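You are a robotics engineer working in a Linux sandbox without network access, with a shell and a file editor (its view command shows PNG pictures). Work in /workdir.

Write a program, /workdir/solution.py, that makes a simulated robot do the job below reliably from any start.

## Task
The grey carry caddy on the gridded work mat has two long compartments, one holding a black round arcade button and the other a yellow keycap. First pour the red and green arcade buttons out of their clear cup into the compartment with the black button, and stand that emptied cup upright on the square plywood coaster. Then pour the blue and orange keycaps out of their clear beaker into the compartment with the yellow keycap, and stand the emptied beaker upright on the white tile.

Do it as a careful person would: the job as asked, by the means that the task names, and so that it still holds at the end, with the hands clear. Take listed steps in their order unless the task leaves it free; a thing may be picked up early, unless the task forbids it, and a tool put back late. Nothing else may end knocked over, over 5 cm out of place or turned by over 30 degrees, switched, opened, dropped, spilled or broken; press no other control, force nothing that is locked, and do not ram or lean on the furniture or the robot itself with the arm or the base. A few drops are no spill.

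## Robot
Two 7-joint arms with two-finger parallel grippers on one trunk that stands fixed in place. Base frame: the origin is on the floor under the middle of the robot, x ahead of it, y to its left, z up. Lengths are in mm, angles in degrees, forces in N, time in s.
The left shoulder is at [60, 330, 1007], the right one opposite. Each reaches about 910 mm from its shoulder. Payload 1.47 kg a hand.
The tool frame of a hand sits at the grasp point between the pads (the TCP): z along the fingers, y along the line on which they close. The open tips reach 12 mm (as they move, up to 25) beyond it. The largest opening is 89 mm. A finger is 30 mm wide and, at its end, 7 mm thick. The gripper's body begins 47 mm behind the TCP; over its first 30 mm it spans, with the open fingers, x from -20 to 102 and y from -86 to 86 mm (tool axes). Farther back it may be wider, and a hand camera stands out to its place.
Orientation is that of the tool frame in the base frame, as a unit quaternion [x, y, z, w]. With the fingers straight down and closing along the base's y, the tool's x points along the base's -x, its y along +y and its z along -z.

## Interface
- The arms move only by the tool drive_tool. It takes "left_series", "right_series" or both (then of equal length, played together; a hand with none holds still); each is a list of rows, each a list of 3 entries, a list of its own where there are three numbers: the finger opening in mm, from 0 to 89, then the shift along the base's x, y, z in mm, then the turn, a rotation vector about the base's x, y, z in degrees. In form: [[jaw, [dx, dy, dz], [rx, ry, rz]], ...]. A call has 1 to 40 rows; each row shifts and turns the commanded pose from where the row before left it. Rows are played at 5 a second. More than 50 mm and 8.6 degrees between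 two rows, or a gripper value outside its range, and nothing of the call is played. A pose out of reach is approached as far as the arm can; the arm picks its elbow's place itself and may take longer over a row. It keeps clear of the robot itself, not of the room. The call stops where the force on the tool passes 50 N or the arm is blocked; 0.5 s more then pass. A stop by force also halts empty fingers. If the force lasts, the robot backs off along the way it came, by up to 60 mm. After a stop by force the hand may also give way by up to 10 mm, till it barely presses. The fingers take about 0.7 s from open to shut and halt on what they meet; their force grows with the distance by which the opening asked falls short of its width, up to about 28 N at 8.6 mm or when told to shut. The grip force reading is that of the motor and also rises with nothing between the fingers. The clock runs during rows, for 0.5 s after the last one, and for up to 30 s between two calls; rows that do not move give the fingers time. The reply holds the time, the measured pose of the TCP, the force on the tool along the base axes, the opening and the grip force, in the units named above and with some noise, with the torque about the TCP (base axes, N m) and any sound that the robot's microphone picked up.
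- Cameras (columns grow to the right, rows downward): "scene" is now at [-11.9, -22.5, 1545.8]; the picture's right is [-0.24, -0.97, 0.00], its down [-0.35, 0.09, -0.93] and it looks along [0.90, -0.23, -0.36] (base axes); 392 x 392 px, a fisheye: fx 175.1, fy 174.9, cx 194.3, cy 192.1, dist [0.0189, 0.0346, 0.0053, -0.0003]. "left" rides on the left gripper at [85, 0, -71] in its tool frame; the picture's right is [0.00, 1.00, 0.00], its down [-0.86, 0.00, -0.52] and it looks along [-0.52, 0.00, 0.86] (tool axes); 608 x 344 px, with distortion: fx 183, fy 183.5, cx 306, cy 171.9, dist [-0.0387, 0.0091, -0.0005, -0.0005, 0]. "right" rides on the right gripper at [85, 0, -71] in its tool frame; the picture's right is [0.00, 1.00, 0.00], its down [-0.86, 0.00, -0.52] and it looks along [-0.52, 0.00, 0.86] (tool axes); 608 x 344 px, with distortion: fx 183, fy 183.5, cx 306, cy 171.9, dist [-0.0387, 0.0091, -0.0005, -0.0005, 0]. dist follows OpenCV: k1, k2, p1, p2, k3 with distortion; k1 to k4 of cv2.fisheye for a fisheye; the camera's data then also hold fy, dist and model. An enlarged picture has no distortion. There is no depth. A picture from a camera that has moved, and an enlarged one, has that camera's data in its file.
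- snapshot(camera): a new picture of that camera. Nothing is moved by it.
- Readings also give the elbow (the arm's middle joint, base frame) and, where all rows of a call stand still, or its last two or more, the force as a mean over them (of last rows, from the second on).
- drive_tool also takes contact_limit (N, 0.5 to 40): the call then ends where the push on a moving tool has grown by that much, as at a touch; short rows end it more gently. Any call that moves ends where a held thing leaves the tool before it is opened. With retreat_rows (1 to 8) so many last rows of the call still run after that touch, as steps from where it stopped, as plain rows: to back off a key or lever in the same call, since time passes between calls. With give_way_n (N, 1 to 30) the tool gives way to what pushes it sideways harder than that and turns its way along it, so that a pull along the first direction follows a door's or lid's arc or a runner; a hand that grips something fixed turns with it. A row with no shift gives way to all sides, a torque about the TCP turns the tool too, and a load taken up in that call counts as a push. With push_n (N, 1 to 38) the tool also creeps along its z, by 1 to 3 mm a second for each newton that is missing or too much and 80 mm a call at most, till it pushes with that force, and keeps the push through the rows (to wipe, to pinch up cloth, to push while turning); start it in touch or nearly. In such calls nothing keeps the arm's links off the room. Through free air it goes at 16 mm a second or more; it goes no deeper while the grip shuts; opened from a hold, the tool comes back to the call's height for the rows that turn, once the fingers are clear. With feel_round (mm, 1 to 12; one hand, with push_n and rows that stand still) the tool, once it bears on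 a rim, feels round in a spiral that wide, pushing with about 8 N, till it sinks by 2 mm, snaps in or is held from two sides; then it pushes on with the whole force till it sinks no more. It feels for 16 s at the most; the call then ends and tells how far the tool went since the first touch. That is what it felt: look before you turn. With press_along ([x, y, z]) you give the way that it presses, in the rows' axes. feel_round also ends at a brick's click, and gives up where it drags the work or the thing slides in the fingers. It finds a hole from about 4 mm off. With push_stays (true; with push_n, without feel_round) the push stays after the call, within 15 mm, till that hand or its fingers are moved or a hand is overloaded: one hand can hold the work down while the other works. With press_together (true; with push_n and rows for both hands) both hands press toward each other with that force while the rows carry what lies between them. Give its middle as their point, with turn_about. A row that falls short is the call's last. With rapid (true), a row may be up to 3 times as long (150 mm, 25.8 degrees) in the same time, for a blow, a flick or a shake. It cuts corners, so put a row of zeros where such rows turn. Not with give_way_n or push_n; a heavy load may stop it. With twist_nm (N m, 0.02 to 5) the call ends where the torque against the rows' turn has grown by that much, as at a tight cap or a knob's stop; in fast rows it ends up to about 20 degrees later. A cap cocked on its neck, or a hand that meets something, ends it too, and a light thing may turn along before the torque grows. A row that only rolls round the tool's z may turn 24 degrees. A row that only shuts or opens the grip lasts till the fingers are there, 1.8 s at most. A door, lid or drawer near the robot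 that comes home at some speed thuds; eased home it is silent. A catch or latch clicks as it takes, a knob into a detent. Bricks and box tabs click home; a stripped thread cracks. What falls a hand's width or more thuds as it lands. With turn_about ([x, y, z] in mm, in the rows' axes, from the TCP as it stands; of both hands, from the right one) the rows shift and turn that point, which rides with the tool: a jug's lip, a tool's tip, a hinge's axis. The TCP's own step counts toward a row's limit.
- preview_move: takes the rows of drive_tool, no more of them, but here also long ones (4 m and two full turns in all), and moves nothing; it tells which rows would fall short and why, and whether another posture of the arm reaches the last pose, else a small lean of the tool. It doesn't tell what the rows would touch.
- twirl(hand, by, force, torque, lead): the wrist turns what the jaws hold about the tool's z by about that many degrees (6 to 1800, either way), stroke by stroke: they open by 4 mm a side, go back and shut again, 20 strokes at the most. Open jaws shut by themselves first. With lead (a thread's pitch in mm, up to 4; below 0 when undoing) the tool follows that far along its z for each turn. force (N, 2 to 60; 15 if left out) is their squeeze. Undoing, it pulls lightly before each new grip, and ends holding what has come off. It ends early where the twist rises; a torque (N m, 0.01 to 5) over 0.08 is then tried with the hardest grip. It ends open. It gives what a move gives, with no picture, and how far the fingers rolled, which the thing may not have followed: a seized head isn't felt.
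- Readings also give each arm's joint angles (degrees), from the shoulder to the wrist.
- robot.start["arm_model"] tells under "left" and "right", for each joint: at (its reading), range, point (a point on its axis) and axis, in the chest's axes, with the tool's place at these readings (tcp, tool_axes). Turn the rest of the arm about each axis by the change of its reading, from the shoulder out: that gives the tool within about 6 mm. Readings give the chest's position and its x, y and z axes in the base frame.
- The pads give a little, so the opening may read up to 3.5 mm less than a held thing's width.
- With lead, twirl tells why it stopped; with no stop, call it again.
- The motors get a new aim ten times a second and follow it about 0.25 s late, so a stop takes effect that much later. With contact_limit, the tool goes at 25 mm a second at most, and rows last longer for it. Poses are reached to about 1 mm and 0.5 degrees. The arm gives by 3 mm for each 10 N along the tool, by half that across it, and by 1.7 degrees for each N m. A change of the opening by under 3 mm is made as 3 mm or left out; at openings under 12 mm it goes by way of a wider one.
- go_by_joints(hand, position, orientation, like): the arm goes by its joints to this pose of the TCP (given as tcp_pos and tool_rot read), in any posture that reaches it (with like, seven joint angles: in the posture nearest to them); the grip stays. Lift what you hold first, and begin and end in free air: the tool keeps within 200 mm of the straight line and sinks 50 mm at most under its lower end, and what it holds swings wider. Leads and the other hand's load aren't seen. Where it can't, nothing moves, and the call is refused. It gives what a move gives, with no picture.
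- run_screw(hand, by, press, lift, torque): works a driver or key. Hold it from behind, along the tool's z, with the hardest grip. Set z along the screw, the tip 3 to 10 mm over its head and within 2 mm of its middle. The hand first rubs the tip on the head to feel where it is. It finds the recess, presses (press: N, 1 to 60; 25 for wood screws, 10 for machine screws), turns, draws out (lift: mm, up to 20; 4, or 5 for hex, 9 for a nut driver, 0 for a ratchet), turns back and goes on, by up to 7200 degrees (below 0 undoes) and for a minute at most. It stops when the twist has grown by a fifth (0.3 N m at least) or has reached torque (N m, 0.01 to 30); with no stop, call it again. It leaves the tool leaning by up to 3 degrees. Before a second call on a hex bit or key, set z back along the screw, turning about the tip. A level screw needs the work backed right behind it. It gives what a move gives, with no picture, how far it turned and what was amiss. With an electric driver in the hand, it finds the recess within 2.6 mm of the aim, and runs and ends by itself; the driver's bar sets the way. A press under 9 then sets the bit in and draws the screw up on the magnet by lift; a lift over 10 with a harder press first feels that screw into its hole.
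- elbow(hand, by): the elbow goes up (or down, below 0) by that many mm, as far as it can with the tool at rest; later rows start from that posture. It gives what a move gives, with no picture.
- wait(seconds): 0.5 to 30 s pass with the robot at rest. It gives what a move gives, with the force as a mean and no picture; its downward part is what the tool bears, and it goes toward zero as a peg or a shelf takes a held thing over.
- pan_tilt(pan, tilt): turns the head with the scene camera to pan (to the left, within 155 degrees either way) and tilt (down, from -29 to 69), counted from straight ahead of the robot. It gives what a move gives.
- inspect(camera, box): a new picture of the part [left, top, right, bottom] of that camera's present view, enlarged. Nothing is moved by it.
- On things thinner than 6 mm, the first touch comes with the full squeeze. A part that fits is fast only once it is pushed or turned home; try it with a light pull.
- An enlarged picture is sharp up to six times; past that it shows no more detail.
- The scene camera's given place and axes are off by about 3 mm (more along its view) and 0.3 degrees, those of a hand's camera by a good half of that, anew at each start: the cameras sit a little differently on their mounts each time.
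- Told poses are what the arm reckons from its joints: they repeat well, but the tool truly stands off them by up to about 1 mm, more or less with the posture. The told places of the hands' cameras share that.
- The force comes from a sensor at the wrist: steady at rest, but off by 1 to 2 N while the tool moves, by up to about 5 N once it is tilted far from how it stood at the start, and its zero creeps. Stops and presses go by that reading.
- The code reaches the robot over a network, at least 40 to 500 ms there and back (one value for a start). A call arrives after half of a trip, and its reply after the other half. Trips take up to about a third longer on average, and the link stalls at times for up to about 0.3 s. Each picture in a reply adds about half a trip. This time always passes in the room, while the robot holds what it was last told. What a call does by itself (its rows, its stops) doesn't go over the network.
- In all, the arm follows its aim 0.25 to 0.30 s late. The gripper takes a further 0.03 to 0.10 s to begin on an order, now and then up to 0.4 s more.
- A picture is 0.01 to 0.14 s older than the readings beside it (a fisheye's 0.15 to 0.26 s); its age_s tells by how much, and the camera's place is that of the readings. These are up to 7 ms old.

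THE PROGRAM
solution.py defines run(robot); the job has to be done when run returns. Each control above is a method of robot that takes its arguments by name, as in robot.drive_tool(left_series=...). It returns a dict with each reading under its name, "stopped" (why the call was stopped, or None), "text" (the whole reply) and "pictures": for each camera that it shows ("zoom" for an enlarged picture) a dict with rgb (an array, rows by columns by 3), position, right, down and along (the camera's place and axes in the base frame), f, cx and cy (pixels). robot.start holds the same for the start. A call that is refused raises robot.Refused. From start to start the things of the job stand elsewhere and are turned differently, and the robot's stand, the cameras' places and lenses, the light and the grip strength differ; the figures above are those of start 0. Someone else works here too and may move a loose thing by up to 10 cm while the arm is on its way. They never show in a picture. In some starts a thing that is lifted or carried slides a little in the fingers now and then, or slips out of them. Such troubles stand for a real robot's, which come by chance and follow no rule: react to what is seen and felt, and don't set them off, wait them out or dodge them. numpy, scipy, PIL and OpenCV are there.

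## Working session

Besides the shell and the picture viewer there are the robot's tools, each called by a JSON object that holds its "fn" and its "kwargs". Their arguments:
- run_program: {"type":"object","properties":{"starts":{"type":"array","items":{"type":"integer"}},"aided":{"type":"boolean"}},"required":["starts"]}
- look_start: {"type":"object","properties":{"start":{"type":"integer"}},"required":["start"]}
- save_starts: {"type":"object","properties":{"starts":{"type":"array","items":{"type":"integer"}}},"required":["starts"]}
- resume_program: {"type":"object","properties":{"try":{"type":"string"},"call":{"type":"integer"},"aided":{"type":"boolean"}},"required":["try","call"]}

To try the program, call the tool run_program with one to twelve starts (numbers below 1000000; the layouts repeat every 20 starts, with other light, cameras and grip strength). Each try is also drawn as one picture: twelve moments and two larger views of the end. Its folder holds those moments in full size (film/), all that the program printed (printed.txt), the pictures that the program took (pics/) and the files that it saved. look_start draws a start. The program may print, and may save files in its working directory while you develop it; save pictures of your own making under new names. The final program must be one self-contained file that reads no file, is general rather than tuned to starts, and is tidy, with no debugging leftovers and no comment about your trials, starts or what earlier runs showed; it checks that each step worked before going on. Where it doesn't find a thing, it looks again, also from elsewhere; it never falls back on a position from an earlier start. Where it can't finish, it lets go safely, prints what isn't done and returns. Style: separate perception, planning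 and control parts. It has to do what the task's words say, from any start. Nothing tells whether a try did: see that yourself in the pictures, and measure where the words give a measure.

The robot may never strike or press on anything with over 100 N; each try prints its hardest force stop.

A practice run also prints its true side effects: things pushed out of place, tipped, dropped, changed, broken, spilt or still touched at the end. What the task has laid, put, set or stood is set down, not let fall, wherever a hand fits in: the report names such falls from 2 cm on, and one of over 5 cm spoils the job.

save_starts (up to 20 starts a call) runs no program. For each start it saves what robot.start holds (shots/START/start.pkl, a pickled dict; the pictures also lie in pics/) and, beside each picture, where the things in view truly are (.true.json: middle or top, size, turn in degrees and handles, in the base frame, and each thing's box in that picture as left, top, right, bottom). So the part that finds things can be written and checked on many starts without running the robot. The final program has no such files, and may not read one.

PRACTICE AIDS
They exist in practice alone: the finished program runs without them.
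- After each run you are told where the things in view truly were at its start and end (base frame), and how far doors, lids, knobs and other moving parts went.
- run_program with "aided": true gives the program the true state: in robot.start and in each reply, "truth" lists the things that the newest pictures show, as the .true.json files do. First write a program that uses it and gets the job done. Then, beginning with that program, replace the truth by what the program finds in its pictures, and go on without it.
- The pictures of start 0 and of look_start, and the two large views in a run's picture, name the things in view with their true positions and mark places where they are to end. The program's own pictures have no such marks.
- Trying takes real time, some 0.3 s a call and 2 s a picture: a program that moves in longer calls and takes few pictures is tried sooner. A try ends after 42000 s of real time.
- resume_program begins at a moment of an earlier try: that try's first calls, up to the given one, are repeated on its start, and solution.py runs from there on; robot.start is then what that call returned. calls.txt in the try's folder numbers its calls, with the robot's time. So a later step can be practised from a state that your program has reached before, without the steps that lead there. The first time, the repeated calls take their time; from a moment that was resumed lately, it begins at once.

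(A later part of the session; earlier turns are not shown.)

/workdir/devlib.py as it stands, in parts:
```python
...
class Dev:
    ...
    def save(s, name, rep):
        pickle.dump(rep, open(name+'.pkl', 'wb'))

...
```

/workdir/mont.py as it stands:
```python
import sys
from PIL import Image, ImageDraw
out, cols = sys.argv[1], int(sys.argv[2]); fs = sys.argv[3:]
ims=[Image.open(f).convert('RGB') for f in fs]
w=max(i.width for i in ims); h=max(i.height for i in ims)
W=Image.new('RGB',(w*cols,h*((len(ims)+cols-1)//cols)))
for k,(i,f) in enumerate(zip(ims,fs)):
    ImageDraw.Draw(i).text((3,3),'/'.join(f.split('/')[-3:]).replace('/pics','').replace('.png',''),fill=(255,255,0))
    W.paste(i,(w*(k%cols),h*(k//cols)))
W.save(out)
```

{"fn": "run_program", "kwargs": {"starts": [115,116,117,118,119,120,121,122,123,124,125,126]}}

```text
start 115: the program ran to its end; ended at 258 s after 129 calls; force stops 0; side effects: none; picture: runs/039_start115/film.png
truly, at the start (base frame, mm): empty measuring cup middle [584.0, -330.0, 856.0], turned -90.0 degrees; caddy top [629.0, -109.0, 817.0], turned 0.0 degrees; arcade button middle [584.0, -317.0, 827.0], turned -90.0 degrees; arcade button middle [584.0, -343.0, 827.0], turned -90.0 degrees; plywood coaster middle [629.0, -435.0, 815.0], turned -89.0 degrees; lab beaker middle [597.0, 210.0, 860.0], turned 0.0 degrees; caddy top [629.0, 8.0, 817.0], turned 0.0 degrees; transfer tile middle [445.0, 253.0, 816.0], turned -81.0 degrees
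truly, at the end (base frame, mm): empty measuring cup middle [628.0, -437.0, 861.0], turned -113.0 degrees; caddy top [629.0, -109.0, 817.0], turned 0.0 degrees; arcade button middle [478.0, -82.0, 827.0], turned -78.0 degrees; arcade button middle [592.0, -92.0, 827.0], turned -50.0 degrees; plywood coaster middle [629.0, -435.0, 815.0], turned -89.0 degrees; lab beaker middle [443.0, 255.0, 867.0], turned 0.0 degrees; caddy top [629.0, 8.0, 817.0], turned 0.0 degrees; keycap middle [484.0, -26.0, 822.0], turned -78.0 degrees; keycap middle [530.0, -18.0, 826.0], turned 48.0 degrees; transfer tile middle [445.0, 253.0, 816.0], turned -81.0 degrees
truly, parts that move: wide cabinet first drawer slides from 0 (shut) to 317 (open) mm: 0 at the start, 0 to 0 on the way, 0 at the end; middle cabinet first drawer slides from 0 (shut) to 383 (open) mm: 0 at the start, 0 to 0 on the way, 0 at the end; middle cabinet second drawer slides from 0 (shut) to 383 (open) mm: -0 at the start, -0 to -0 on the way, -0 at the end

start 116: the program ran to its end; ended at 246 s after 129 calls; force stops 0; side effects: none; picture: runs/039_start116/film.png
truly, at the start (base frame, mm): empty measuring cup middle [655.0, -365.0, 856.0], turned -90.0 degrees; caddy top [700.0, -144.0, 817.0], turned 0.0 degrees; arcade button middle [655.0, -352.0, 827.0], turned -90.0 degrees; arcade button middle [655.0, -378.0, 827.0], turned -90.0 degrees; plywood coaster middle [521.0, -323.0, 815.0], turned -153.0 degrees; lab beaker middle [668.0, 175.0, 860.0], turned 0.0 degrees; caddy top [700.0, -27.0, 817.0], turned 0.0 degrees; transfer tile middle [531.0, 208.0, 816.0], turned -55.0 degrees
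truly, at the end (base frame, mm): empty measuring cup middle [525.0, -321.0, 861.0], turned -88.0 degrees; caddy top [700.0, -144.0, 817.0], turned 0.0 degrees; arcade button middle [577.0, -126.0, 827.0], turned -119.0 degrees; arcade button middle [713.0, -110.0, 827.0], turned 13.0 degrees; plywood coaster middle [521.0, -323.0, 815.0], turned -153.0 degrees; lab beaker middle [530.0, 208.0, 867.0], turned 9.0 degrees; caddy top [700.0, -27.0, 817.0], turned 0.0 degrees; keycap middle [616.0, 14.0, 826.0], turned 153.0 degrees; keycap middle [579.0, -13.0, 822.0], turned 84.0 degrees; transfer tile middle [531.0, 208.0, 816.0], turned -55.0 degrees
truly, parts that move: wide cabinet first drawer slides from 0 (shut) to 317 (open) mm: 0 at the start, 0 to 0 on the way, 0 at the end; middle cabinet first drawer slides from 0 (shut) to 383 (open) mm: 0 at the start, 0 to 0 on the way, 0 at the end

start 117: the program ran to its end; ended at 250 s after 129 calls; force stops 0; side effects: none; picture: runs/039_start117/film.png
truly, at the start (base frame, mm): empty measuring cup middle [655.0, -421.0, 856.0], turned -90.0 degrees; caddy top [700.0, -200.0, 817.0], turned 0.0 degrees; arcade button middle [655.0, -408.0, 827.0], turned -90.0 degrees; arcade button middle [655.0, -434.0, 827.0], turned -90.0 degrees; plywood coaster middle [536.0, -429.0, 815.0], turned 154.0 degrees; lab beaker middle [668.0, 119.0, 860.0], turned 0.0 degrees; caddy top [700.0, -83.0, 817.0], turned 0.0 degrees; transfer tile middle [540.0, 192.0, 816.0], turned 66.0 degrees
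truly, at the end (base frame, mm): empty measuring cup middle [538.0, -429.0, 861.0], turned -96.0 degrees; caddy top [700.0, -200.0, 817.0], turned 0.0 degrees; arcade button middle [625.0, -174.0, 827.0], turned 164.0 degrees; arcade button middle [638.0, -199.0, 827.0], turned 171.0 degrees; plywood coaster middle [536.0, -429.0, 815.0], turned 154.0 degrees; lab beaker middle [539.0, 192.0, 867.0], turned 18.0 degrees; caddy top [700.0, -83.0, 817.0], turned 0.0 degrees; keycap middle [578.0, -68.0, 822.0], turned 29.0 degrees; keycap middle [575.0, -43.0, 822.0], turned -139.0 degrees; transfer tile middle [540.0, 192.0, 816.0], turned 66.0 degrees
truly, parts that move: wide cabinet first drawer slides from 0 (shut) to 317 (open) mm: 0 at the start, 0 to 0 on the way, 0 at the end; end cabinet first drawer slides from 0 (shut) to 383 (open) mm: 0 at the start, 0 to 0 on the way, 0 at the end; middle cabinet first drawer slides from 0 (shut) to 383 (open) mm: 0 at the start, 0 to 0 on the way, 0 at the end

start 118: the program ran to its end; ended at 460 s after 224 calls; force stops 0; side effects: none; picture: runs/039_start118/film.png
truly, at the start (base frame, mm): empty measuring cup middle [655.0, -183.0, 856.0], turned -90.0 degrees; caddy top [700.0, 38.0, 817.0], turned 0.0 degrees; arcade button middle [655.0, -170.0, 827.0], turned -90.0 degrees; arcade button middle [655.0, -196.0, 827.0], turned -90.0 degrees; plywood coaster middle [515.0, -253.0, 815.0], turned -98.0 degrees; lab beaker middle [668.0, 357.0, 860.0], turned 0.0 degrees; caddy top [700.0, 155.0, 817.0], turned 0.0 degrees; transfer tile middle [693.0, 490.0, 816.0], turned -110.0 degrees
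truly, at the end (base frame, mm): empty measuring cup middle [517.0, -252.0, 861.0], turned -118.0 degrees; caddy top [700.0, 38.0, 817.0], turned 0.0 degrees; arcade button middle [607.0, 25.0, 827.0], turned -5.0 degrees; arcade button middle [568.0, 22.0, 827.0], turned 179.0 degrees; plywood coaster middle [515.0, -253.0, 815.0], turned -98.0 degrees; lab beaker middle [692.0, 488.0, 867.0], turned 34.0 degrees; caddy top [700.0, 155.0, 817.0], turned 0.0 degrees; keycap middle [576.0, 136.0, 822.0], turned 83.0 degrees; keycap middle [699.0, 145.0, 822.0], turned 136.0 degrees; transfer tile middle [693.0, 490.0, 816.0], turned -110.0 degrees
truly, parts that move: wide cabinet first drawer slides from 0 (shut) to 317 (open) mm: 0 at the start, 0 to 0 on the way, 0 at the end; middle cabinet first drawer slides from 0 (shut) to 383 (open) mm: 0 at the start, 0 to 0 on the way, 0 at the end; middle cabinet second drawer slides from 0 (shut) to 383 (open) mm: -0 at the start, -0 to -0 on the way, -0 at the end
Trying again, because the cup is no longer between the fingers.
Trying again, because the beaker has slid too far in the fingers.

start 119: the program ran to its end; ended at 260 s after 129 calls; force stops 0; side effects: none; picture: runs/039_start119/film.png
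truly, at the start (base frame, mm): empty measuring cup middle [605.0, -399.0, 856.0], turned -90.0 degrees; caddy top [650.0, -178.0, 817.0], turned 0.0 degrees; arcade button middle [605.0, -386.0, 827.0], turned -90.0 degrees; arcade button middle [605.0, -412.0, 827.0], turned -90.0 degrees; plywood coaster middle [530.0, -543.0, 815.0], turned 17.0 degrees; lab beaker middle [618.0, 141.0, 860.0], turned 0.0 degrees; caddy top [650.0, -61.0, 817.0], turned 0.0 degrees; transfer tile middle [539.0, 282.0, 816.0], turned 97.0 degrees
truly, at the end (base frame, mm): empty measuring cup middle [533.0, -543.0, 861.0], turned -109.0 degrees; caddy top [650.0, -178.0, 817.0], turned 0.0 degrees; arcade button middle [536.0, -214.0, 827.0], turned 4.0 degrees; arcade button middle [530.0, -142.0, 827.0], turned 129.0 degrees; plywood coaster middle [530.0, -543.0, 815.0], turned 17.0 degrees; lab beaker middle [538.0, 281.0, 867.0], turned 23.0 degrees; caddy top [650.0, -61.0, 817.0], turned 0.0 degrees; keycap middle [524.0, -89.0, 822.0], turned 31.0 degrees; keycap middle [511.0, -72.0, 826.0], turned -116.0 degrees; transfer tile middle [539.0, 282.0, 816.0], turned 97.0 degrees; carry caddy middle [650.0, -119.0, 918.0], turned 0.0 degrees
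truly, parts that move: end cabinet first drawer slides from 0 (shut) to 383 (open) mm: 0 at the start, 0 to 0 on the way, 0 at the end; wide cabinet first drawer slides from 0 (shut) to 317 (open) mm: 0 at the start, 0 to 0 on the way, 0 at the end; end cabinet second drawer slides from 0 (shut) to 383 (open) mm: 0 at the start, 0 to 0 on the way, 0 at the end; middle cabinet first drawer slides from 0 (shut) to 383 (open) mm: 0 at the start, 0 to 0 on the way, 0 at the end

start 120: the program ran to its end; ended at 262 s after 129 calls; force stops 0; side effects: none; picture: runs/039_start120/film.png
truly, at the start (base frame, mm): empty measuring cup middle [766.0, -330.0, 856.0], turned -90.0 degrees; caddy top [811.0, -109.0, 817.0], turned 0.0 degrees; arcade button middle [766.0, -317.0, 827.0], turned -90.0 degrees; arcade button middle [766.0, -343.0, 827.0], turned -90.0 degrees; plywood coaster middle [645.0, -347.0, 815.0], turned -156.0 degrees; lab beaker middle [779.0, 210.0, 860.0], turned 0.0 degrees; caddy top [811.0, 8.0, 817.0], turned 0.0 degrees; transfer tile middle [727.0, 345.0, 816.0], turned 161.0 degrees
truly, at the end (base frame, mm): empty measuring cup middle [647.0, -346.0, 861.0], turned -91.0 degrees; caddy top [811.0, -109.0, 817.0], turned 0.0 degrees; arcade button middle [726.0, -84.0, 827.0], turned -120.0 degrees; plywood coaster middle [645.0, -347.0, 815.0], turned -156.0 degrees; lab beaker middle [724.0, 346.0, 867.0], turned 10.0 degrees; caddy top [811.0, 8.0, 817.0], turned 0.0 degrees; keycap middle [667.0, -19.0, 822.0], turned -15.0 degrees; keycap middle [714.0, 56.0, 826.0], turned -83.0 degrees; transfer tile middle [727.0, 345.0, 816.0], turned 161.0 degrees
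truly, parts that move: wide cabinet first drawer slides from 0 (shut) to 317 (open) mm: 0 at the start, 0 to 0 on the way, 0 at the end; middle cabinet first drawer slides from 0 (shut) to 383 (open) mm: 0 at the start, 0 to 0 on the way, 0 at the end; middle cabinet second drawer slides from 0 (shut) to 383 (open) mm: -0 at the start, -0 to -0 on the way, -0 at the end

start 121: the program ran to its end; ended at 281 s after 129 calls; force stops 0; side effects: none; picture: runs/039_start121/film.png
truly, at the start (base frame, mm): empty measuring cup middle [617.0, -330.0, 856.0], turned -90.0 degrees; caddy top [662.0, -109.0, 817.0], turned 0.0 degrees; arcade button middle [617.0, -317.0, 827.0], turned -90.0 degrees; arcade button middle [617.0, -343.0, 827.0], turned -90.0 degrees; plywood coaster middle [582.0, -444.0, 815.0], turned 79.0 degrees; lab beaker middle [630.0, 210.0, 860.0], turned 0.0 degrees; caddy top [662.0, 8.0, 817.0], turned 0.0 degrees; transfer tile middle [521.0, 352.0, 816.0], turned 137.0 degrees
truly, at the end (base frame, mm): empty measuring cup middle [586.0, -445.0, 861.0], turned -116.0 degrees; caddy top [662.0, -109.0, 817.0], turned 0.0 degrees; arcade button middle [560.0, -102.0, 827.0], turned -127.0 degrees; arcade button middle [653.0, -74.0, 827.0], turned 44.0 degrees; plywood coaster middle [582.0, -444.0, 815.0], turned 79.0 degrees; lab beaker middle [525.0, 350.0, 867.0], turned 22.0 degrees; caddy top [662.0, 8.0, 817.0], turned 0.0 degrees; keycap middle [527.0, 19.0, 822.0], turned 126.0 degrees; keycap middle [548.0, -8.0, 822.0], turned -179.0 degrees; transfer tile middle [521.0, 352.0, 816.0], turned 137.0 degrees
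truly, parts that move: wide cabinet first drawer slides from 0 (shut) to 317 (open) mm: 0 at the start, 0 to 0 on the way, 0 at the end; middle cabinet first drawer slides from 0 (shut) to 383 (open) mm: 0 at the start, 0 to 0 on the way, 0 at the end; middle cabinet second drawer slides from 0 (shut) to 383 (open) mm: -0 at the start, -0 to -0 on the way, -0 at the end

start 122: the program ran to its end; ended at 290 s after 156 calls; force stops 0; side effects: none; picture: runs/039_start122/film.png
truly, at the start (base frame, mm): empty measuring cup middle [655.0, -469.0, 856.0], turned -90.0 degrees; caddy top [700.0, -248.0, 817.0], turned 0.0 degrees; arcade button middle [655.0, -456.0, 827.0], turned -90.0 degrees; arcade button middle [655.0, -482.0, 827.0], turned -90.0 degrees; plywood coaster middle [520.0, -633.0, 815.0], turned -49.0 degrees; lab beaker middle [668.0, 71.0, 860.0], turned 0.0 degrees; caddy top [700.0, -131.0, 817.0], turned 0.0 degrees; transfer tile middle [529.0, 51.0, 816.0], turned -98.0 degrees
truly, at the end (base frame, mm): empty measuring cup middle [525.0, -632.0, 861.0], turned -111.0 degrees; caddy top [700.0, -248.0, 817.0], turned 0.0 degrees; arcade button middle [597.0, -234.0, 827.0], turned 179.0 degrees; arcade button middle [579.0, -286.0, 827.0], turned -27.0 degrees; plywood coaster middle [520.0, -633.0, 815.0], turned -49.0 degrees; lab beaker middle [527.0, 51.0, 867.0], turned 3.0 degrees; caddy top [700.0, -131.0, 817.0], turned 0.0 degrees; keycap middle [661.0, -91.0, 826.0], turned 66.0 degrees; keycap middle [668.0, -168.0, 822.0], turned -111.0 degrees; transfer tile middle [529.0, 51.0, 816.0], turned -98.0 degrees; carry caddy middle [700.0, -189.0, 918.0], turned 0.0 degrees
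truly, parts that move: end cabinet first drawer slides from 0 (shut) to 383 (open) mm: 0 at the start, 0 to 0 on the way, 0 at the end; wide cabinet first drawer slides from 0 (shut) to 317 (open) mm: 0 at the start, 0 to 0 on the way, 0 at the end; middle cabinet first drawer slides from 0 (shut) to 383 (open) mm: 0 at the start, 0 to 0 on the way, 0 at the end

start 123: the program ran to its end; ended at 291 s after 129 calls; force stops 0; side effects: none; picture: runs/039_start123/film.png
truly, at the start (base frame, mm): empty measuring cup middle [653.0, -230.0, 856.0], turned -90.0 degrees; caddy top [698.0, -9.0, 817.0], turned 0.0 degrees; arcade button middle [653.0, -217.0, 827.0], turned -90.0 degrees; arcade button middle [653.0, -243.0, 827.0], turned -90.0 degrees; plywood coaster middle [531.0, -299.0, 815.0], turned -72.0 degrees; lab beaker middle [666.0, 310.0, 860.0], turned 0.0 degrees; caddy top [698.0, 108.0, 817.0], turned 0.0 degrees; transfer tile middle [588.0, 446.0, 816.0], turned 132.0 degrees
truly, at the end (base frame, mm): empty measuring cup middle [535.0, -296.0, 861.0], turned -94.0 degrees; caddy top [698.0, -9.0, 817.0], turned 0.0 degrees; arcade button middle [585.0, -28.0, 827.0], turned 122.0 degrees; plywood coaster middle [531.0, -299.0, 815.0], turned -72.0 degrees; lab beaker middle [585.0, 445.0, 867.0], turned 25.0 degrees; caddy top [698.0, 108.0, 817.0], turned 0.0 degrees; keycap middle [608.0, 74.0, 822.0], turned 21.0 degrees; keycap middle [701.0, 112.0, 826.0], turned 10.0 degrees; transfer tile middle [588.0, 446.0, 816.0], turned 132.0 degrees
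truly, parts that move: wide cabinet first drawer slides from 0 (shut) to 317 (open) mm: 0 at the start, 0 to 0 on the way, 0 at the end; middle cabinet first drawer slides from 0 (shut) to 383 (open) mm: 0 at the start, 0 to 0 on the way, 0 at the end; middle cabinet second drawer slides from 0 (shut) to 383 (open) mm: -0 at the start, -0 to -0 on the way, -0 at the end

start 124: the program ran to its end; ended at 310 s after 129 calls; force stops 0; side effects: none; picture: runs/039_start124/film.png
truly, at the start (base frame, mm): empty measuring cup middle [655.0, -208.0, 856.0], turned -90.0 degrees; caddy top [700.0, 13.0, 817.0], turned 0.0 degrees; arcade button middle [655.0, -195.0, 827.0], turned -90.0 degrees; arcade button middle [655.0, -221.0, 827.0], turned -90.0 degrees; plywood coaster middle [625.0, -366.0, 815.0], turned -109.0 degrees; lab beaker middle [668.0, 332.0, 860.0], turned 0.0 degrees; caddy top [700.0, 130.0, 817.0], turned 0.0 degrees; transfer tile middle [639.0, 482.0, 816.0], turned 151.0 degrees
truly, at the end (base frame, mm): empty measuring cup middle [630.0, -366.0, 861.0], turned -119.0 degrees; caddy top [700.0, 13.0, 817.0], turned 0.0 degrees; arcade button middle [605.0, -27.0, 827.0], turned 110.0 degrees; plywood coaster middle [625.0, -366.0, 815.0], turned -109.0 degrees; lab beaker middle [641.0, 481.0, 867.0], turned 29.0 degrees; caddy top [700.0, 130.0, 817.0], turned 0.0 degrees; keycap middle [557.0, 97.0, 822.0], turned -133.0 degrees; keycap middle [646.0, 146.0, 826.0], turned 42.0 degrees; transfer tile middle [639.0, 482.0, 816.0], turned 151.0 degrees
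truly, parts that move: wide cabinet first drawer slides from 0 (shut) to 317 (open) mm: 0 at the start, 0 to 0 on the way, 0 at the end; middle cabinet first drawer slides from 0 (shut) to 383 (open) mm: 0 at the start, 0 to 0 on the way, 0 at the end; middle cabinet second drawer slides from 0 (shut) to 383 (open) mm: -0 at the start, -0 to -0 on the way, -0 at the end

start 125: the program ran to its end; ended at 255 s after 129 calls; force stops 0; side effects: none; picture: runs/039_start125/film.png
truly, at the start (base frame, mm): empty measuring cup middle [575.0, -280.0, 856.0], turned -90.0 degrees; caddy top [620.0, -59.0, 817.0], turned 0.0 degrees; arcade button middle [575.0, -267.0, 827.0], turned -90.0 degrees; arcade button middle [575.0, -293.0, 827.0], turned -90.0 degrees; plywood coaster middle [450.0, -276.0, 815.0], turned -75.0 degrees; lab beaker middle [588.0, 260.0, 860.0], turned 0.0 degrees; caddy top [620.0, 58.0, 817.0], turned 0.0 degrees; transfer tile middle [518.0, 381.0, 816.0], turned -120.0 degrees
truly, at the end (base frame, mm): empty measuring cup middle [452.0, -274.0, 861.0], turned -77.0 degrees; caddy top [620.0, -59.0, 817.0], turned 0.0 degrees; arcade button middle [664.0, -57.0, 827.0], turned -40.0 degrees; arcade button middle [478.0, -61.0, 827.0], turned -88.0 degrees; plywood coaster middle [450.0, -276.0, 815.0], turned -75.0 degrees; lab beaker middle [518.0, 381.0, 867.0], turned 22.0 degrees; caddy top [620.0, 58.0, 817.0], turned 0.0 degrees; keycap middle [540.0, 49.0, 822.0], turned -72.0 degrees; keycap middle [550.0, 31.0, 826.0], turned -144.0 degrees; transfer tile middle [518.0, 381.0, 816.0], turned -120.0 degrees
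truly, parts that move: wide cabinet first drawer slides from 0 (shut) to 317 (open) mm: 0 at the start, 0 to 0 on the way, 0 at the end; middle cabinet first drawer slides from 0 (shut) to 383 (open) mm: 0 at the start, 0 to 0 on the way, 0 at the end; middle cabinet second drawer slides from 0 (shut) to 383 (open) mm: -0 at the start, -0 to -0 on the way, -0 at the end

start 126: the program ran to its end; ended at 264 s after 129 calls; force stops 0; side effects: none; picture: runs/039_start126/film.png
truly, at the start (base frame, mm): empty measuring cup middle [575.0, -280.0, 856.0], turned -90.0 degrees; caddy top [620.0, -59.0, 817.0], turned 0.0 degrees; arcade button middle [575.0, -267.0, 827.0], turned -90.0 degrees; arcade button middle [575.0, -293.0, 827.0], turned -90.0 degrees; plywood coaster middle [444.0, -316.0, 815.0], turned -170.0 degrees; lab beaker middle [588.0, 260.0, 860.0], turned 0.0 degrees; caddy top [620.0, 58.0, 817.0], turned 0.0 degrees; transfer tile middle [448.0, 249.0, 816.0], turned -168.0 degrees
truly, at the end (base frame, mm): empty measuring cup middle [445.0, -316.0, 861.0], turned -89.0 degrees; caddy top [620.0, -59.0, 817.0], turned 0.0 degrees; arcade button middle [588.0, -76.0, 827.0], turned -19.0 degrees; plywood coaster middle [444.0, -316.0, 815.0], turned -170.0 degrees; lab beaker middle [447.0, 247.0, 867.0], turned -7.0 degrees; caddy top [620.0, 58.0, 817.0], turned 0.0 degrees; keycap middle [506.0, 33.0, 822.0], turned 86.0 degrees; keycap middle [484.0, 38.0, 822.0], turned 27.0 degrees; transfer tile middle [448.0, 249.0, 816.0], turned -168.0 degrees
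truly, parts that move: wide cabinet first drawer slides from 0 (shut) to 317 (open) mm: 0 at the start, 0 to 0 on the way, 0 at the end; middle cabinet first drawer slides from 0 (shut) to 383 (open) mm: 0 at the start, 0 to 0 on the way, 0 at the end; middle cabinet second drawer slides from 0 (shut) to 383 (open) mm: -0 at the start, -0 to -0 on the way, -0 at the end
```

```bash
cd /workdir && ls runs/039_start120 runs/039_start126; for s in 120 123 124 126; do echo $s $(ls runs/039_start$s/pics 2>/dev/null | grep zoom.png | tr '\n' ' '); done; paste <(cut -d' ' -f2- runs/039_start122/calls.txt | awk '{print $3}' | uniq -c | tr -s ' ' | tr '\n' ',')
```

```text
runs/039_start120:
calls.txt
film
film.png
pics
printed.txt
solution.py

runs/039_start126:
calls.txt
film
film.png
pics
printed.txt
solution.py
120 018_zoom.png 044_zoom.png 052_zoom.png 083_zoom.png 109_zoom.png 117_zoom.png 145_zoom.png
123 020_zoom.png 047_zoom.png 057_zoom.png 087_zoom.png 113_zoom.png 121_zoom.png 149_zoom.png
124 020_zoom.png 048_zoom.png 057_zoom.png 087_zoom.png 113_zoom.png 121_zoom.png 149_zoom.png
126 020_zoom.png 046_zoom.png 055_zoom.png 085_zoom.png 111_zoom.png 119_zoom.png 147_zoom.png
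 1 go_by_joints, 1 wait, 1 snapshot, 1 drive_tool, 1 wait, 1 snapshot, 1 go_by_joints, 1 wait, 1 snapshot, 1 drive_tool, 1 wait, 1 snapshot, 1 pan_tilt, 1 wait, 1 inspect, 1 pan_tilt, 1 wait, 1 inspect, 2 snapshot, 1 pan_tilt, 1 wait, 1 inspect, 1 drive_tool, 1 wait, 1 snapshot, 2 drive_tool, 1 wait, 1 snapshot, 1 drive_tool, 1 pan_tilt, 1 wait, 1 inspect, 1 drive_tool, 1 wait, 1 snapshot, 2 drive_tool, 1 wait, 1 snapshot, 1 drive_tool, 1 preview_move, 1 drive_tool, 1 wait, 1 snapshot, 1 drive_tool, 1 wait, 1 snapshot, 1 drive_tool, 1 wait, 1 snapshot, 2 drive_tool, 1 wait, 1 snapshot, 1 preview_move, 1 drive_tool, 1 wait, 1 snapshot, 1 pan_tilt, 1 wait, 1 inspect, 1 snapshot, 1 drive_tool, 1 wait, 1 snapshot, 1 pan_tilt, 1 wait, 1 inspect, 1 snapshot, 2 drive_tool, 1 wait, 1 drive_tool, 1 wait, 1 snapshot, 1 preview_move, 1 drive_tool, 1 wait, 1 snapshot, 4 drive_tool, 1 wait, 1 snapshot, 1 drive_tool, 1 go_by_joints, 1 preview_move, 1 drive_tool, 1 wait, 1 snapshot, 1 inspect, 1 drive_tool, 1 go_by_joints, 1 preview_move, 1 drive_tool, 1 wait, 1 snapshot, 1 drive_tool, 1 wait, 1 snapshot, 1 drive_tool, 1 wait, 1 snapshot, 2 drive_tool, 1 wait, 1 snapshot, 1 preview_move, 1 drive_tool, 1 wait, 1 snapshot, 1 pan_tilt, 1 wait, 1 inspect, 1 snapshot, 1 drive_tool, 1 wait, 1 snapshot, 1 pan_tilt, 1 wait, 1 inspect, 1 snapshot, 2 drive_tool, 1 wait, 1 drive_tool, 1 wait, 1 snapshot, 1 preview_move, 1 drive_tool, 1 wait, 1 snapshot, 4 drive_tool, 1 wait, 1 snapshot, 1 drive_tool, 1 go_by_joints, 1 preview_move, 1 drive_tool, 1 wait, 1 snapshot, 1 inspect, 1 drive_tool, 1 go_by_joints, 1 preview_move, 1 drive_tool, 1 wait, 1 snapshot, 1 drive_tool, 1 go_by_joints,
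```

View /workdir/runs/039_start118/film.png

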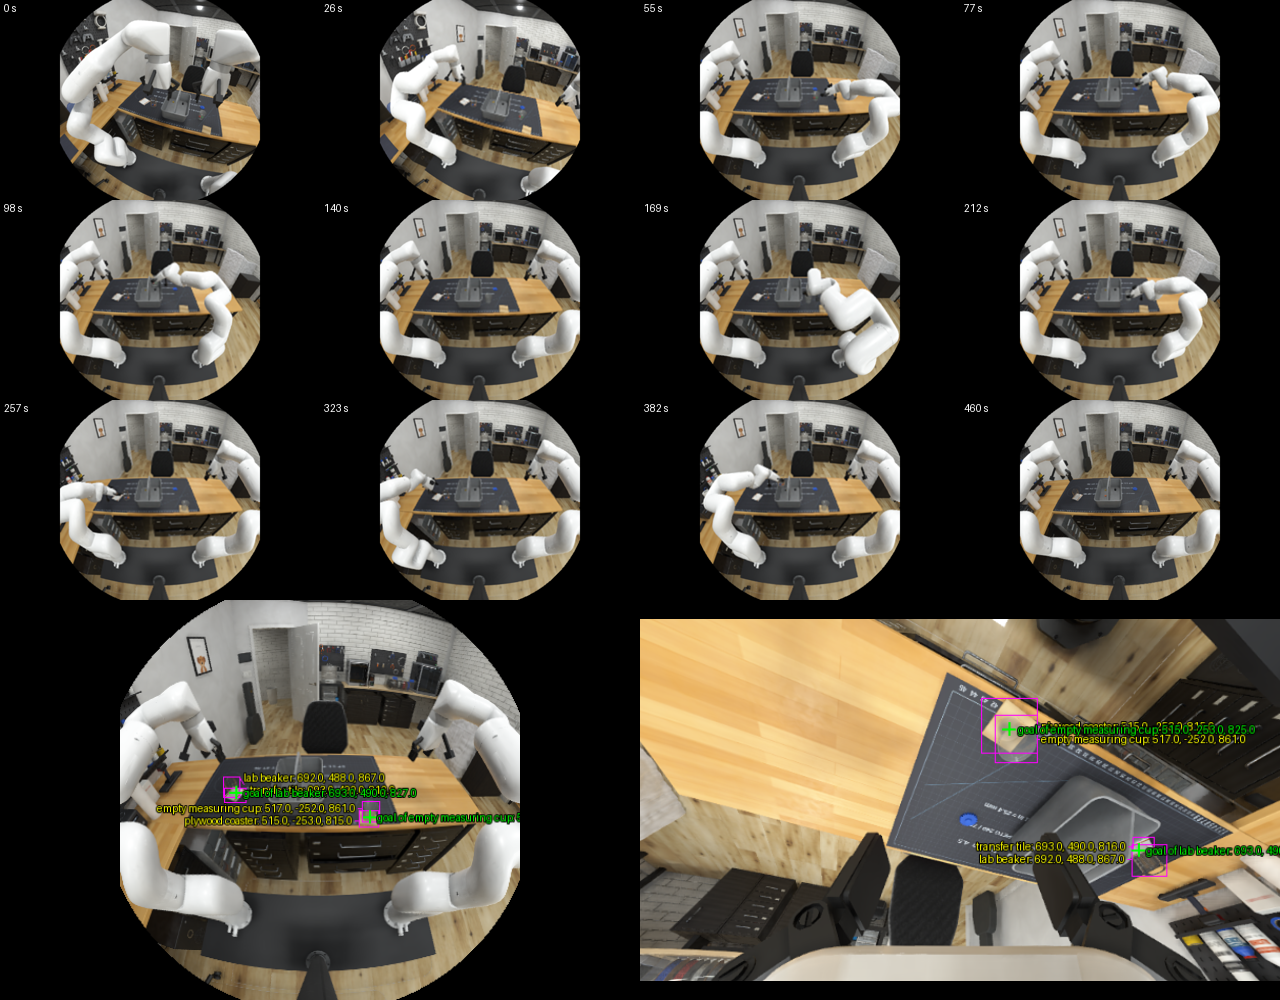

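```bash
cd /workdir && python3 - <<'E'
from PIL import Image, ImageDraw
import glob
fs=['039_start120/pics/083','039_start120/pics/145','039_start123/pics/087','039_start123/pics/149','039_start124/pics/087','039_start124/pics/149','039_start126/pics/085','039_start126/pics/147']
z=sorted(glob.glob('runs/039_start118/pics/*zoom.png')); print([f[-12:-9] for f in z])
z2=sorted(glob.glob('runs/039_start122/pics/*zoom.png')); print([f[-12:-9] for f in z2])
fs+=[f[5:-9] for f in z[3:7]]+[f[5:-9] for f in z2[:4]]
W=Image.new('RGB',(4*400,3*230+400))
for k,f in enumerate(fs):
    im=Image.open(f'runs/{f}_zoom.png').convert('RGB'); s=400/max(im.size); im=im.resize((int(im.width*s),int(im.height*s)),Image.LANCZOS)
    ImageDraw.Draw(im).text((3,3),f,fill=(255,255,0)); W.paste(im,((k%4)*400,(k//4)*230))
W.save('view/a.png')
E
```

```text
['020', '048', '057', '077', '085', '091', '097', '102', '141', '170', '178', '183', '188', '194', '219', '227', '253']
['018', '022', '028', '041', '077', '085', '114', '140', '148', '176']
```

View /workdir/view/a.png

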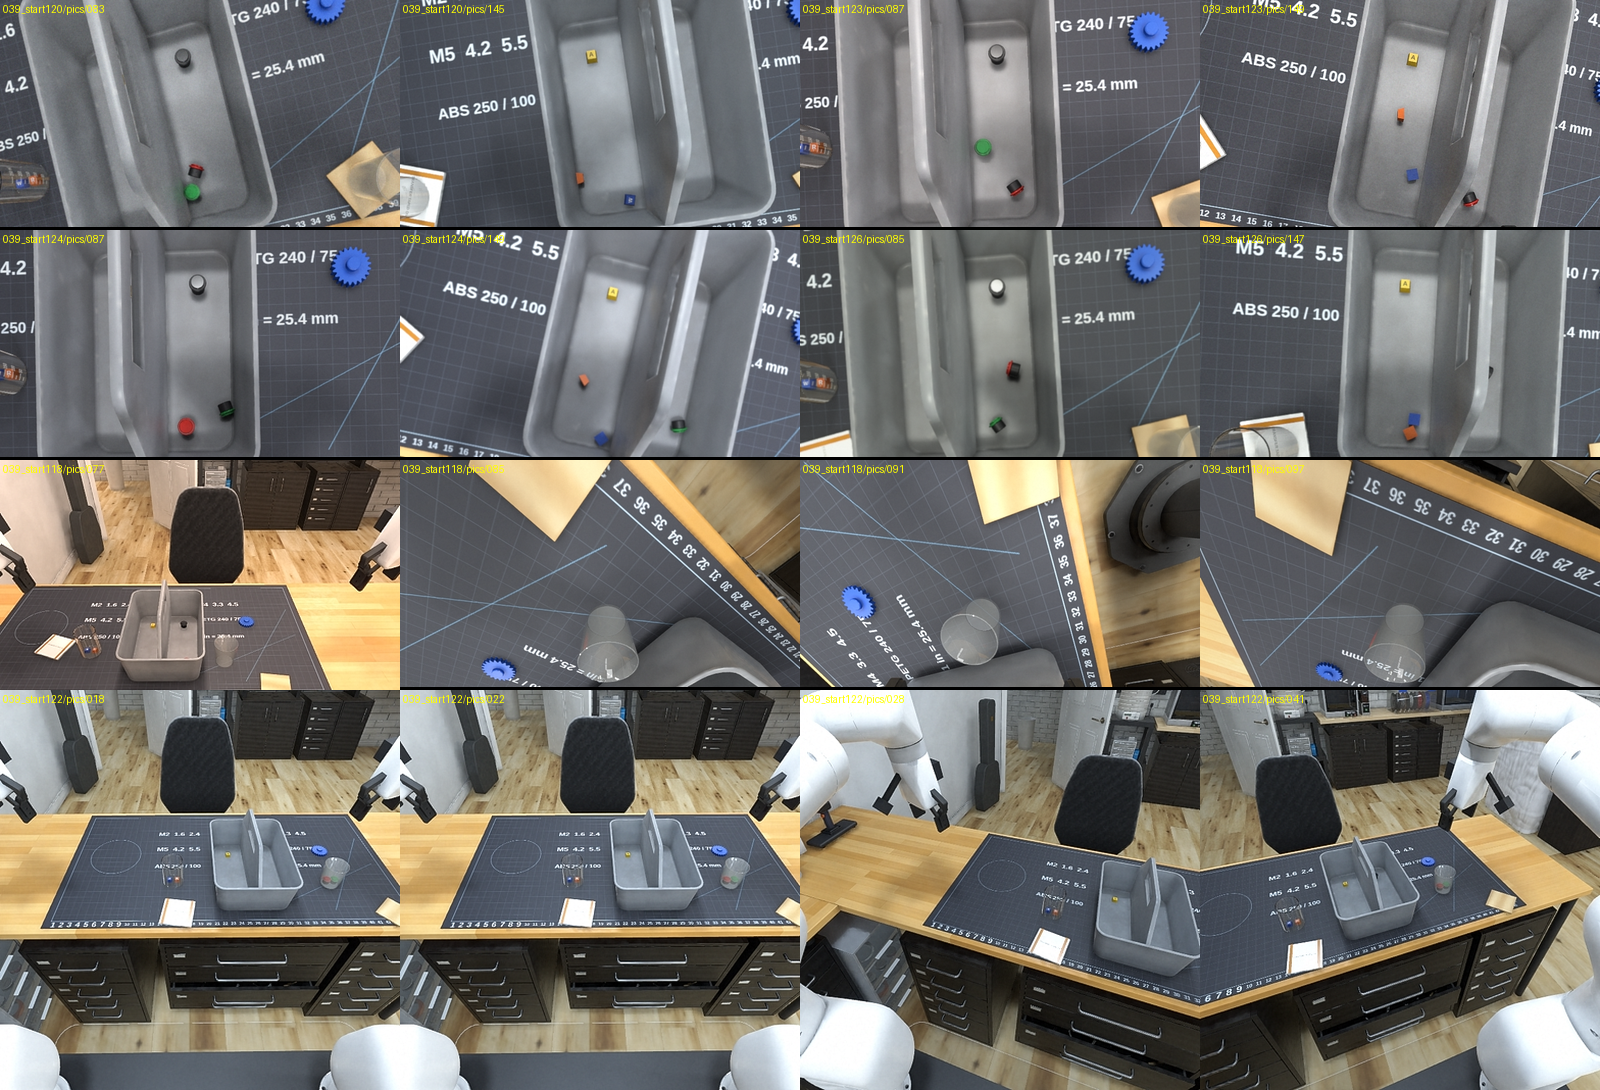

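```bash
cd /workdir && cat harness.py | head -60; cat devlib.py | head -40; ls runs/039_start122/pics | grep png | head -24 | tr '\n' ' '; for r in runs/*_start{2,22,42,62,82,102}; do [ -f $r/log.jsonl ] && echo $r $(python3 - <<E
import json
o=[]
for l in open('$r/log.jsonl'):
    d=json.loads(l)
    if d.get('fn')=='find_pad' and 'coaster' in d['what']: o.append(d['debug'].get('score'))
print(o[:3])
E
); done
```

```text
import time
from data import *
DEBUG={}; LY=-1
exec(open('/workdir/src/a_head.py').read()+open('/workdir/src/b_see.py').read()+open('/workdir/src/c_plan.py').read())
np.set_printoptions(precision=1,suppress=True,linewidth=220)
def V(s): return View(s.pic(), s['cam']!='scene' and not s['zoom'])
def tcaddy(s): return np.r_[np.mean([t['top'][:2] for t in s['T']['caddy']],axis=0),813]
def tpos(s,thing): return np.array(s['T'][NAMES[thing.name]][0]['centre'])
RUNS=sorted(r for r in glob.glob('/workdir/runs/*') if os.path.exists(r+'/log.jsonl'))
import numpy as np, pickle
from scipy.spatial.transform import Rotation as Rot
from PIL import Image

def tool_R(yaw, down, roll=0):
    """fingers point along azimuth yaw, `down` degrees below level; camera side up."""
    y, d = np.radians(yaw), np.radians(down)
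    z = np.array([np.cos(y)*np.cos(d), np.sin(y)*np.cos(d), -np.sin(d)])
    x = np.array([np.cos(y)*np.sin(d), np.sin(y)*np.sin(d), np.cos(d)])
    R = np.column_stack([x, np.cross(z, x), z])
    return R @ Rot.from_euler('z', roll, degrees=True).as_matrix()

class Dev:
    def __init__(s, robot):
        s.r = robot; s.last = robot.start; s.n = 0
    def pose(s, h):
        return np.array(s.last[h+'_tcp_pos']), Rot.from_quat(s.last[h+'_tool_rot']).as_matrix()
    def rows(s, h, p, R, jaw, step=40, astep=7.5):
        p0, R0 = s.pose(h)
        rv = Rot.from_matrix(R @ R0.T).as_rotvec(degrees=True)
        n = int(max(1, np.ceil(np.linalg.norm(p-p0)/step), np.ceil(np.linalg.norm(rv)/astep)))
        return [[jaw, ((p-p0)/n).tolist(), (rv/n).tolist()]]*n
    def go(s, h, p, R, jaw=89, step=40, astep=7.5, **kw):
        rows = s.rows(h, np.array(p, float), R, jaw, step, astep)
        for i in range(0, len(rows), 40):
            s.last = s.r.drive_tool(**{h+'_series': rows[i:i+40]}, **kw)
        p1, R1 = s.pose(h)
        print('go', h, np.round(p), 'err', np.round(p1-p, 1), round(np.degrees(Rot.from_matrix(R1@R.T).magnitude()), 1), s.last['stopped'], s.last[h+'_joint angles'], 't', s.last['time_s'])
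        return s.last
    def save(s, name, rep):
        pickle.dump(rep, open(name+'.pkl', 'wb'))

class Kin:
    def __init__(s, start, h):
        m = start['arm_model'][h]
        C = np.array(start['chest axes']).T; c = np.array(start['chest position'])
        s.at = np.radians(m['at']); s.rng = np.radians(m['range'])
        s.pt = np.array(m['point']) @ C.T + c
        s.ax = np.array(m['axis']) @ C.T; s.ax /= np.linalg.norm(s.ax, axis=1)[:, None]
        s.tcp = C @ m['tcp'] + c
000_left.png 000_right.png 000_scene.png 004_left.png 007_left.png 011_right.png 014_right.png 018_zoom.png 022_zoom.png 023_left.png 024_right.png 028_zoom.png 031_left.png 036_right.png 041_zoom.png 045_left.png 050_right.png 056_right.png 060_right.png 064_right.png 068_right.png 073_right.png 077_zoom.png 078_left.png runs/022_start2 [[0.13, 0.29, 0.21, 0.23, 0.43], [0.14, 0.2, 0.43], [0.16, 0.33, 0.21]]
runs/026_start2 [[0.13, 0.2, 0.2, 0.22, 0.42], [0.14, 0.2, 0.42], [0.15, 0.28, 0.22]]
runs/031_start2 [[0.13, 0.31, 0.21, 0.22, 0.46], [0.63], [0.3]]
runs/032_start2 []
runs/009_start22 [[0.28, 0.38, 0.29, 0.31, 0.44], [0.63], [0.41]]
runs/026_start22 [[0.13, 0.33, 0.21, 0.21, 0.34], [0.13, 0.2, 0.37], [0.15, 0.35, 0.21]]
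runs/010_start42 [[0.1, 0.3, 0.2, 0.21, 0.38], [0.11, 0.2, 0.38], [0.15, 0.34, 0.18]]
runs/017_start62 [[0.18, 0.34, 0.2, 0.22, 0.38], [0.18, 0.2, 0.38], [0.12, 0.28, 0.21]]
runs/029_start62 [[0.11, 0.33, 0.19, 0.21, 0.38], [0.13, 0.19, 0.38], [0.12, 0.36, 0.22]]
runs/026_start82 [[0.11, 0.2, 0.21, 0.18, 0.41], [0.11, 0.21, 0.42], [0.14, 0.32, 0.23]]
runs/026_start102 [[0.18, 0.25, 0.2, 0.23, 0.38], [0.18, 0.19, 0.38], [0.13, 0.25, 0.23]]
runs/027_start102 []
runs/028_start102 []
runs/029_start102 [[0.19, 0.18, 0.19, 0.23, 0.4], [0.12, 0.2, 0.4], [0.14, 0.27, 0.23]]
```

```bash
cd /workdir && python3 - <<'E'
import json,glob,os
for r in sorted(glob.glob('runs/*')):
    if not os.path.exists(r+'/log.jsonl'): continue
    o={'coaster':[], 'tile':[]}; done=set()
    for l in open(r+'/log.jsonl'):
        d=json.loads(l)
        if d.get('fn')=='find_pad':
            w=d['what'][0]
            if w in done or 'score' not in d['debug']: continue
            s=d['debug']['score']; o[w].append(max(s) if isinstance(s,list) else s)
            if d['result'] is not None: done.add(w)
    for w in o:
        if o[w] and (len(o[w])>1 or o[w][-1]<0.53) and r>='runs/009': print(r,w,o[w])
E
python3 mont.py view/a.png 2 runs/039_start122/pics/{011_right,014_right,036_right,050_right}.png
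```

```text
runs/009_start22 coaster [0.44]
runs/010_start42 coaster [0.38, 0.38, 0.34, 0.62]
runs/017_start62 coaster [0.38, 0.38, 0.28, 0.65]
runs/022_start2 coaster [0.43, 0.43, 0.33, 0.55]
runs/026_start102 coaster [0.38, 0.38, 0.25, 0.63]
runs/026_start2 coaster [0.42, 0.42, 0.28, 0.54]
runs/026_start22 coaster [0.34, 0.37, 0.35, 0.57]
runs/026_start82 coaster [0.41, 0.42, 0.32, 0.61]
runs/029_start102 coaster [0.4, 0.4, 0.27, 0.63]
runs/029_start62 coaster [0.38, 0.38, 0.36, 0.65]
runs/031_start2 coaster [0.46]
runs/032_start2 tile [0.48]
```

View /workdir/view/a.png

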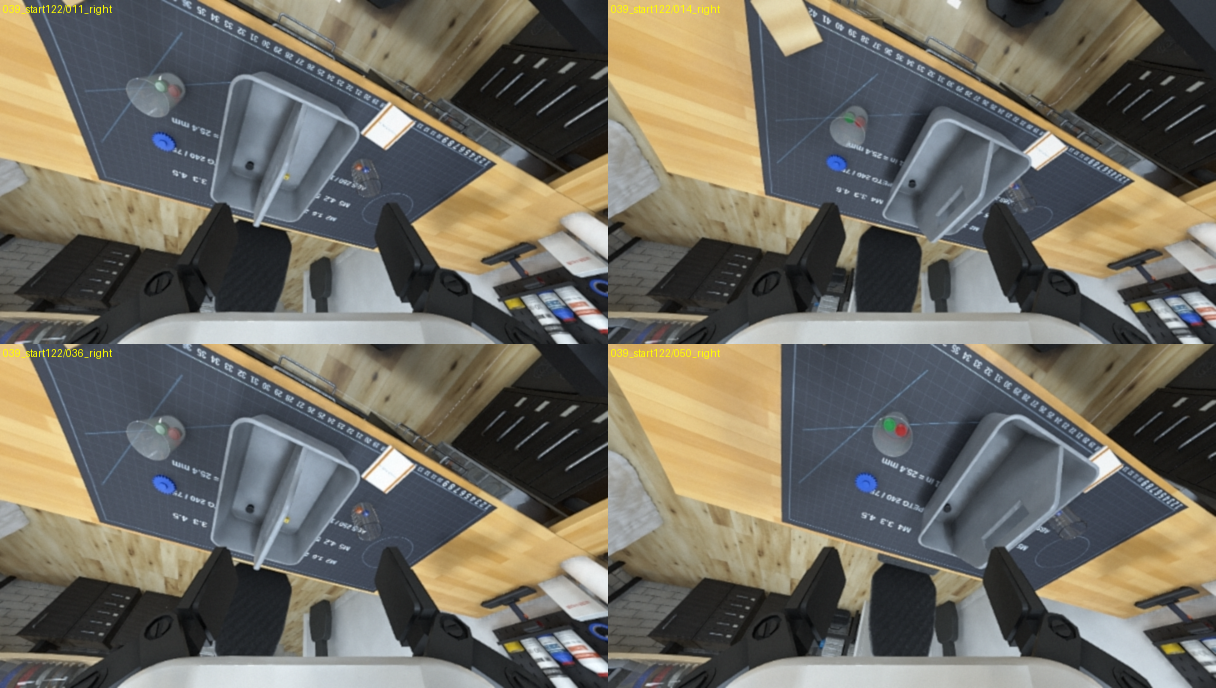

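```bash
cd /workdir && cmp solution.py solution_final_v6.py.txt && cmp solution.py runs/039_start126/solution.py && echo same
```

```text
same
```

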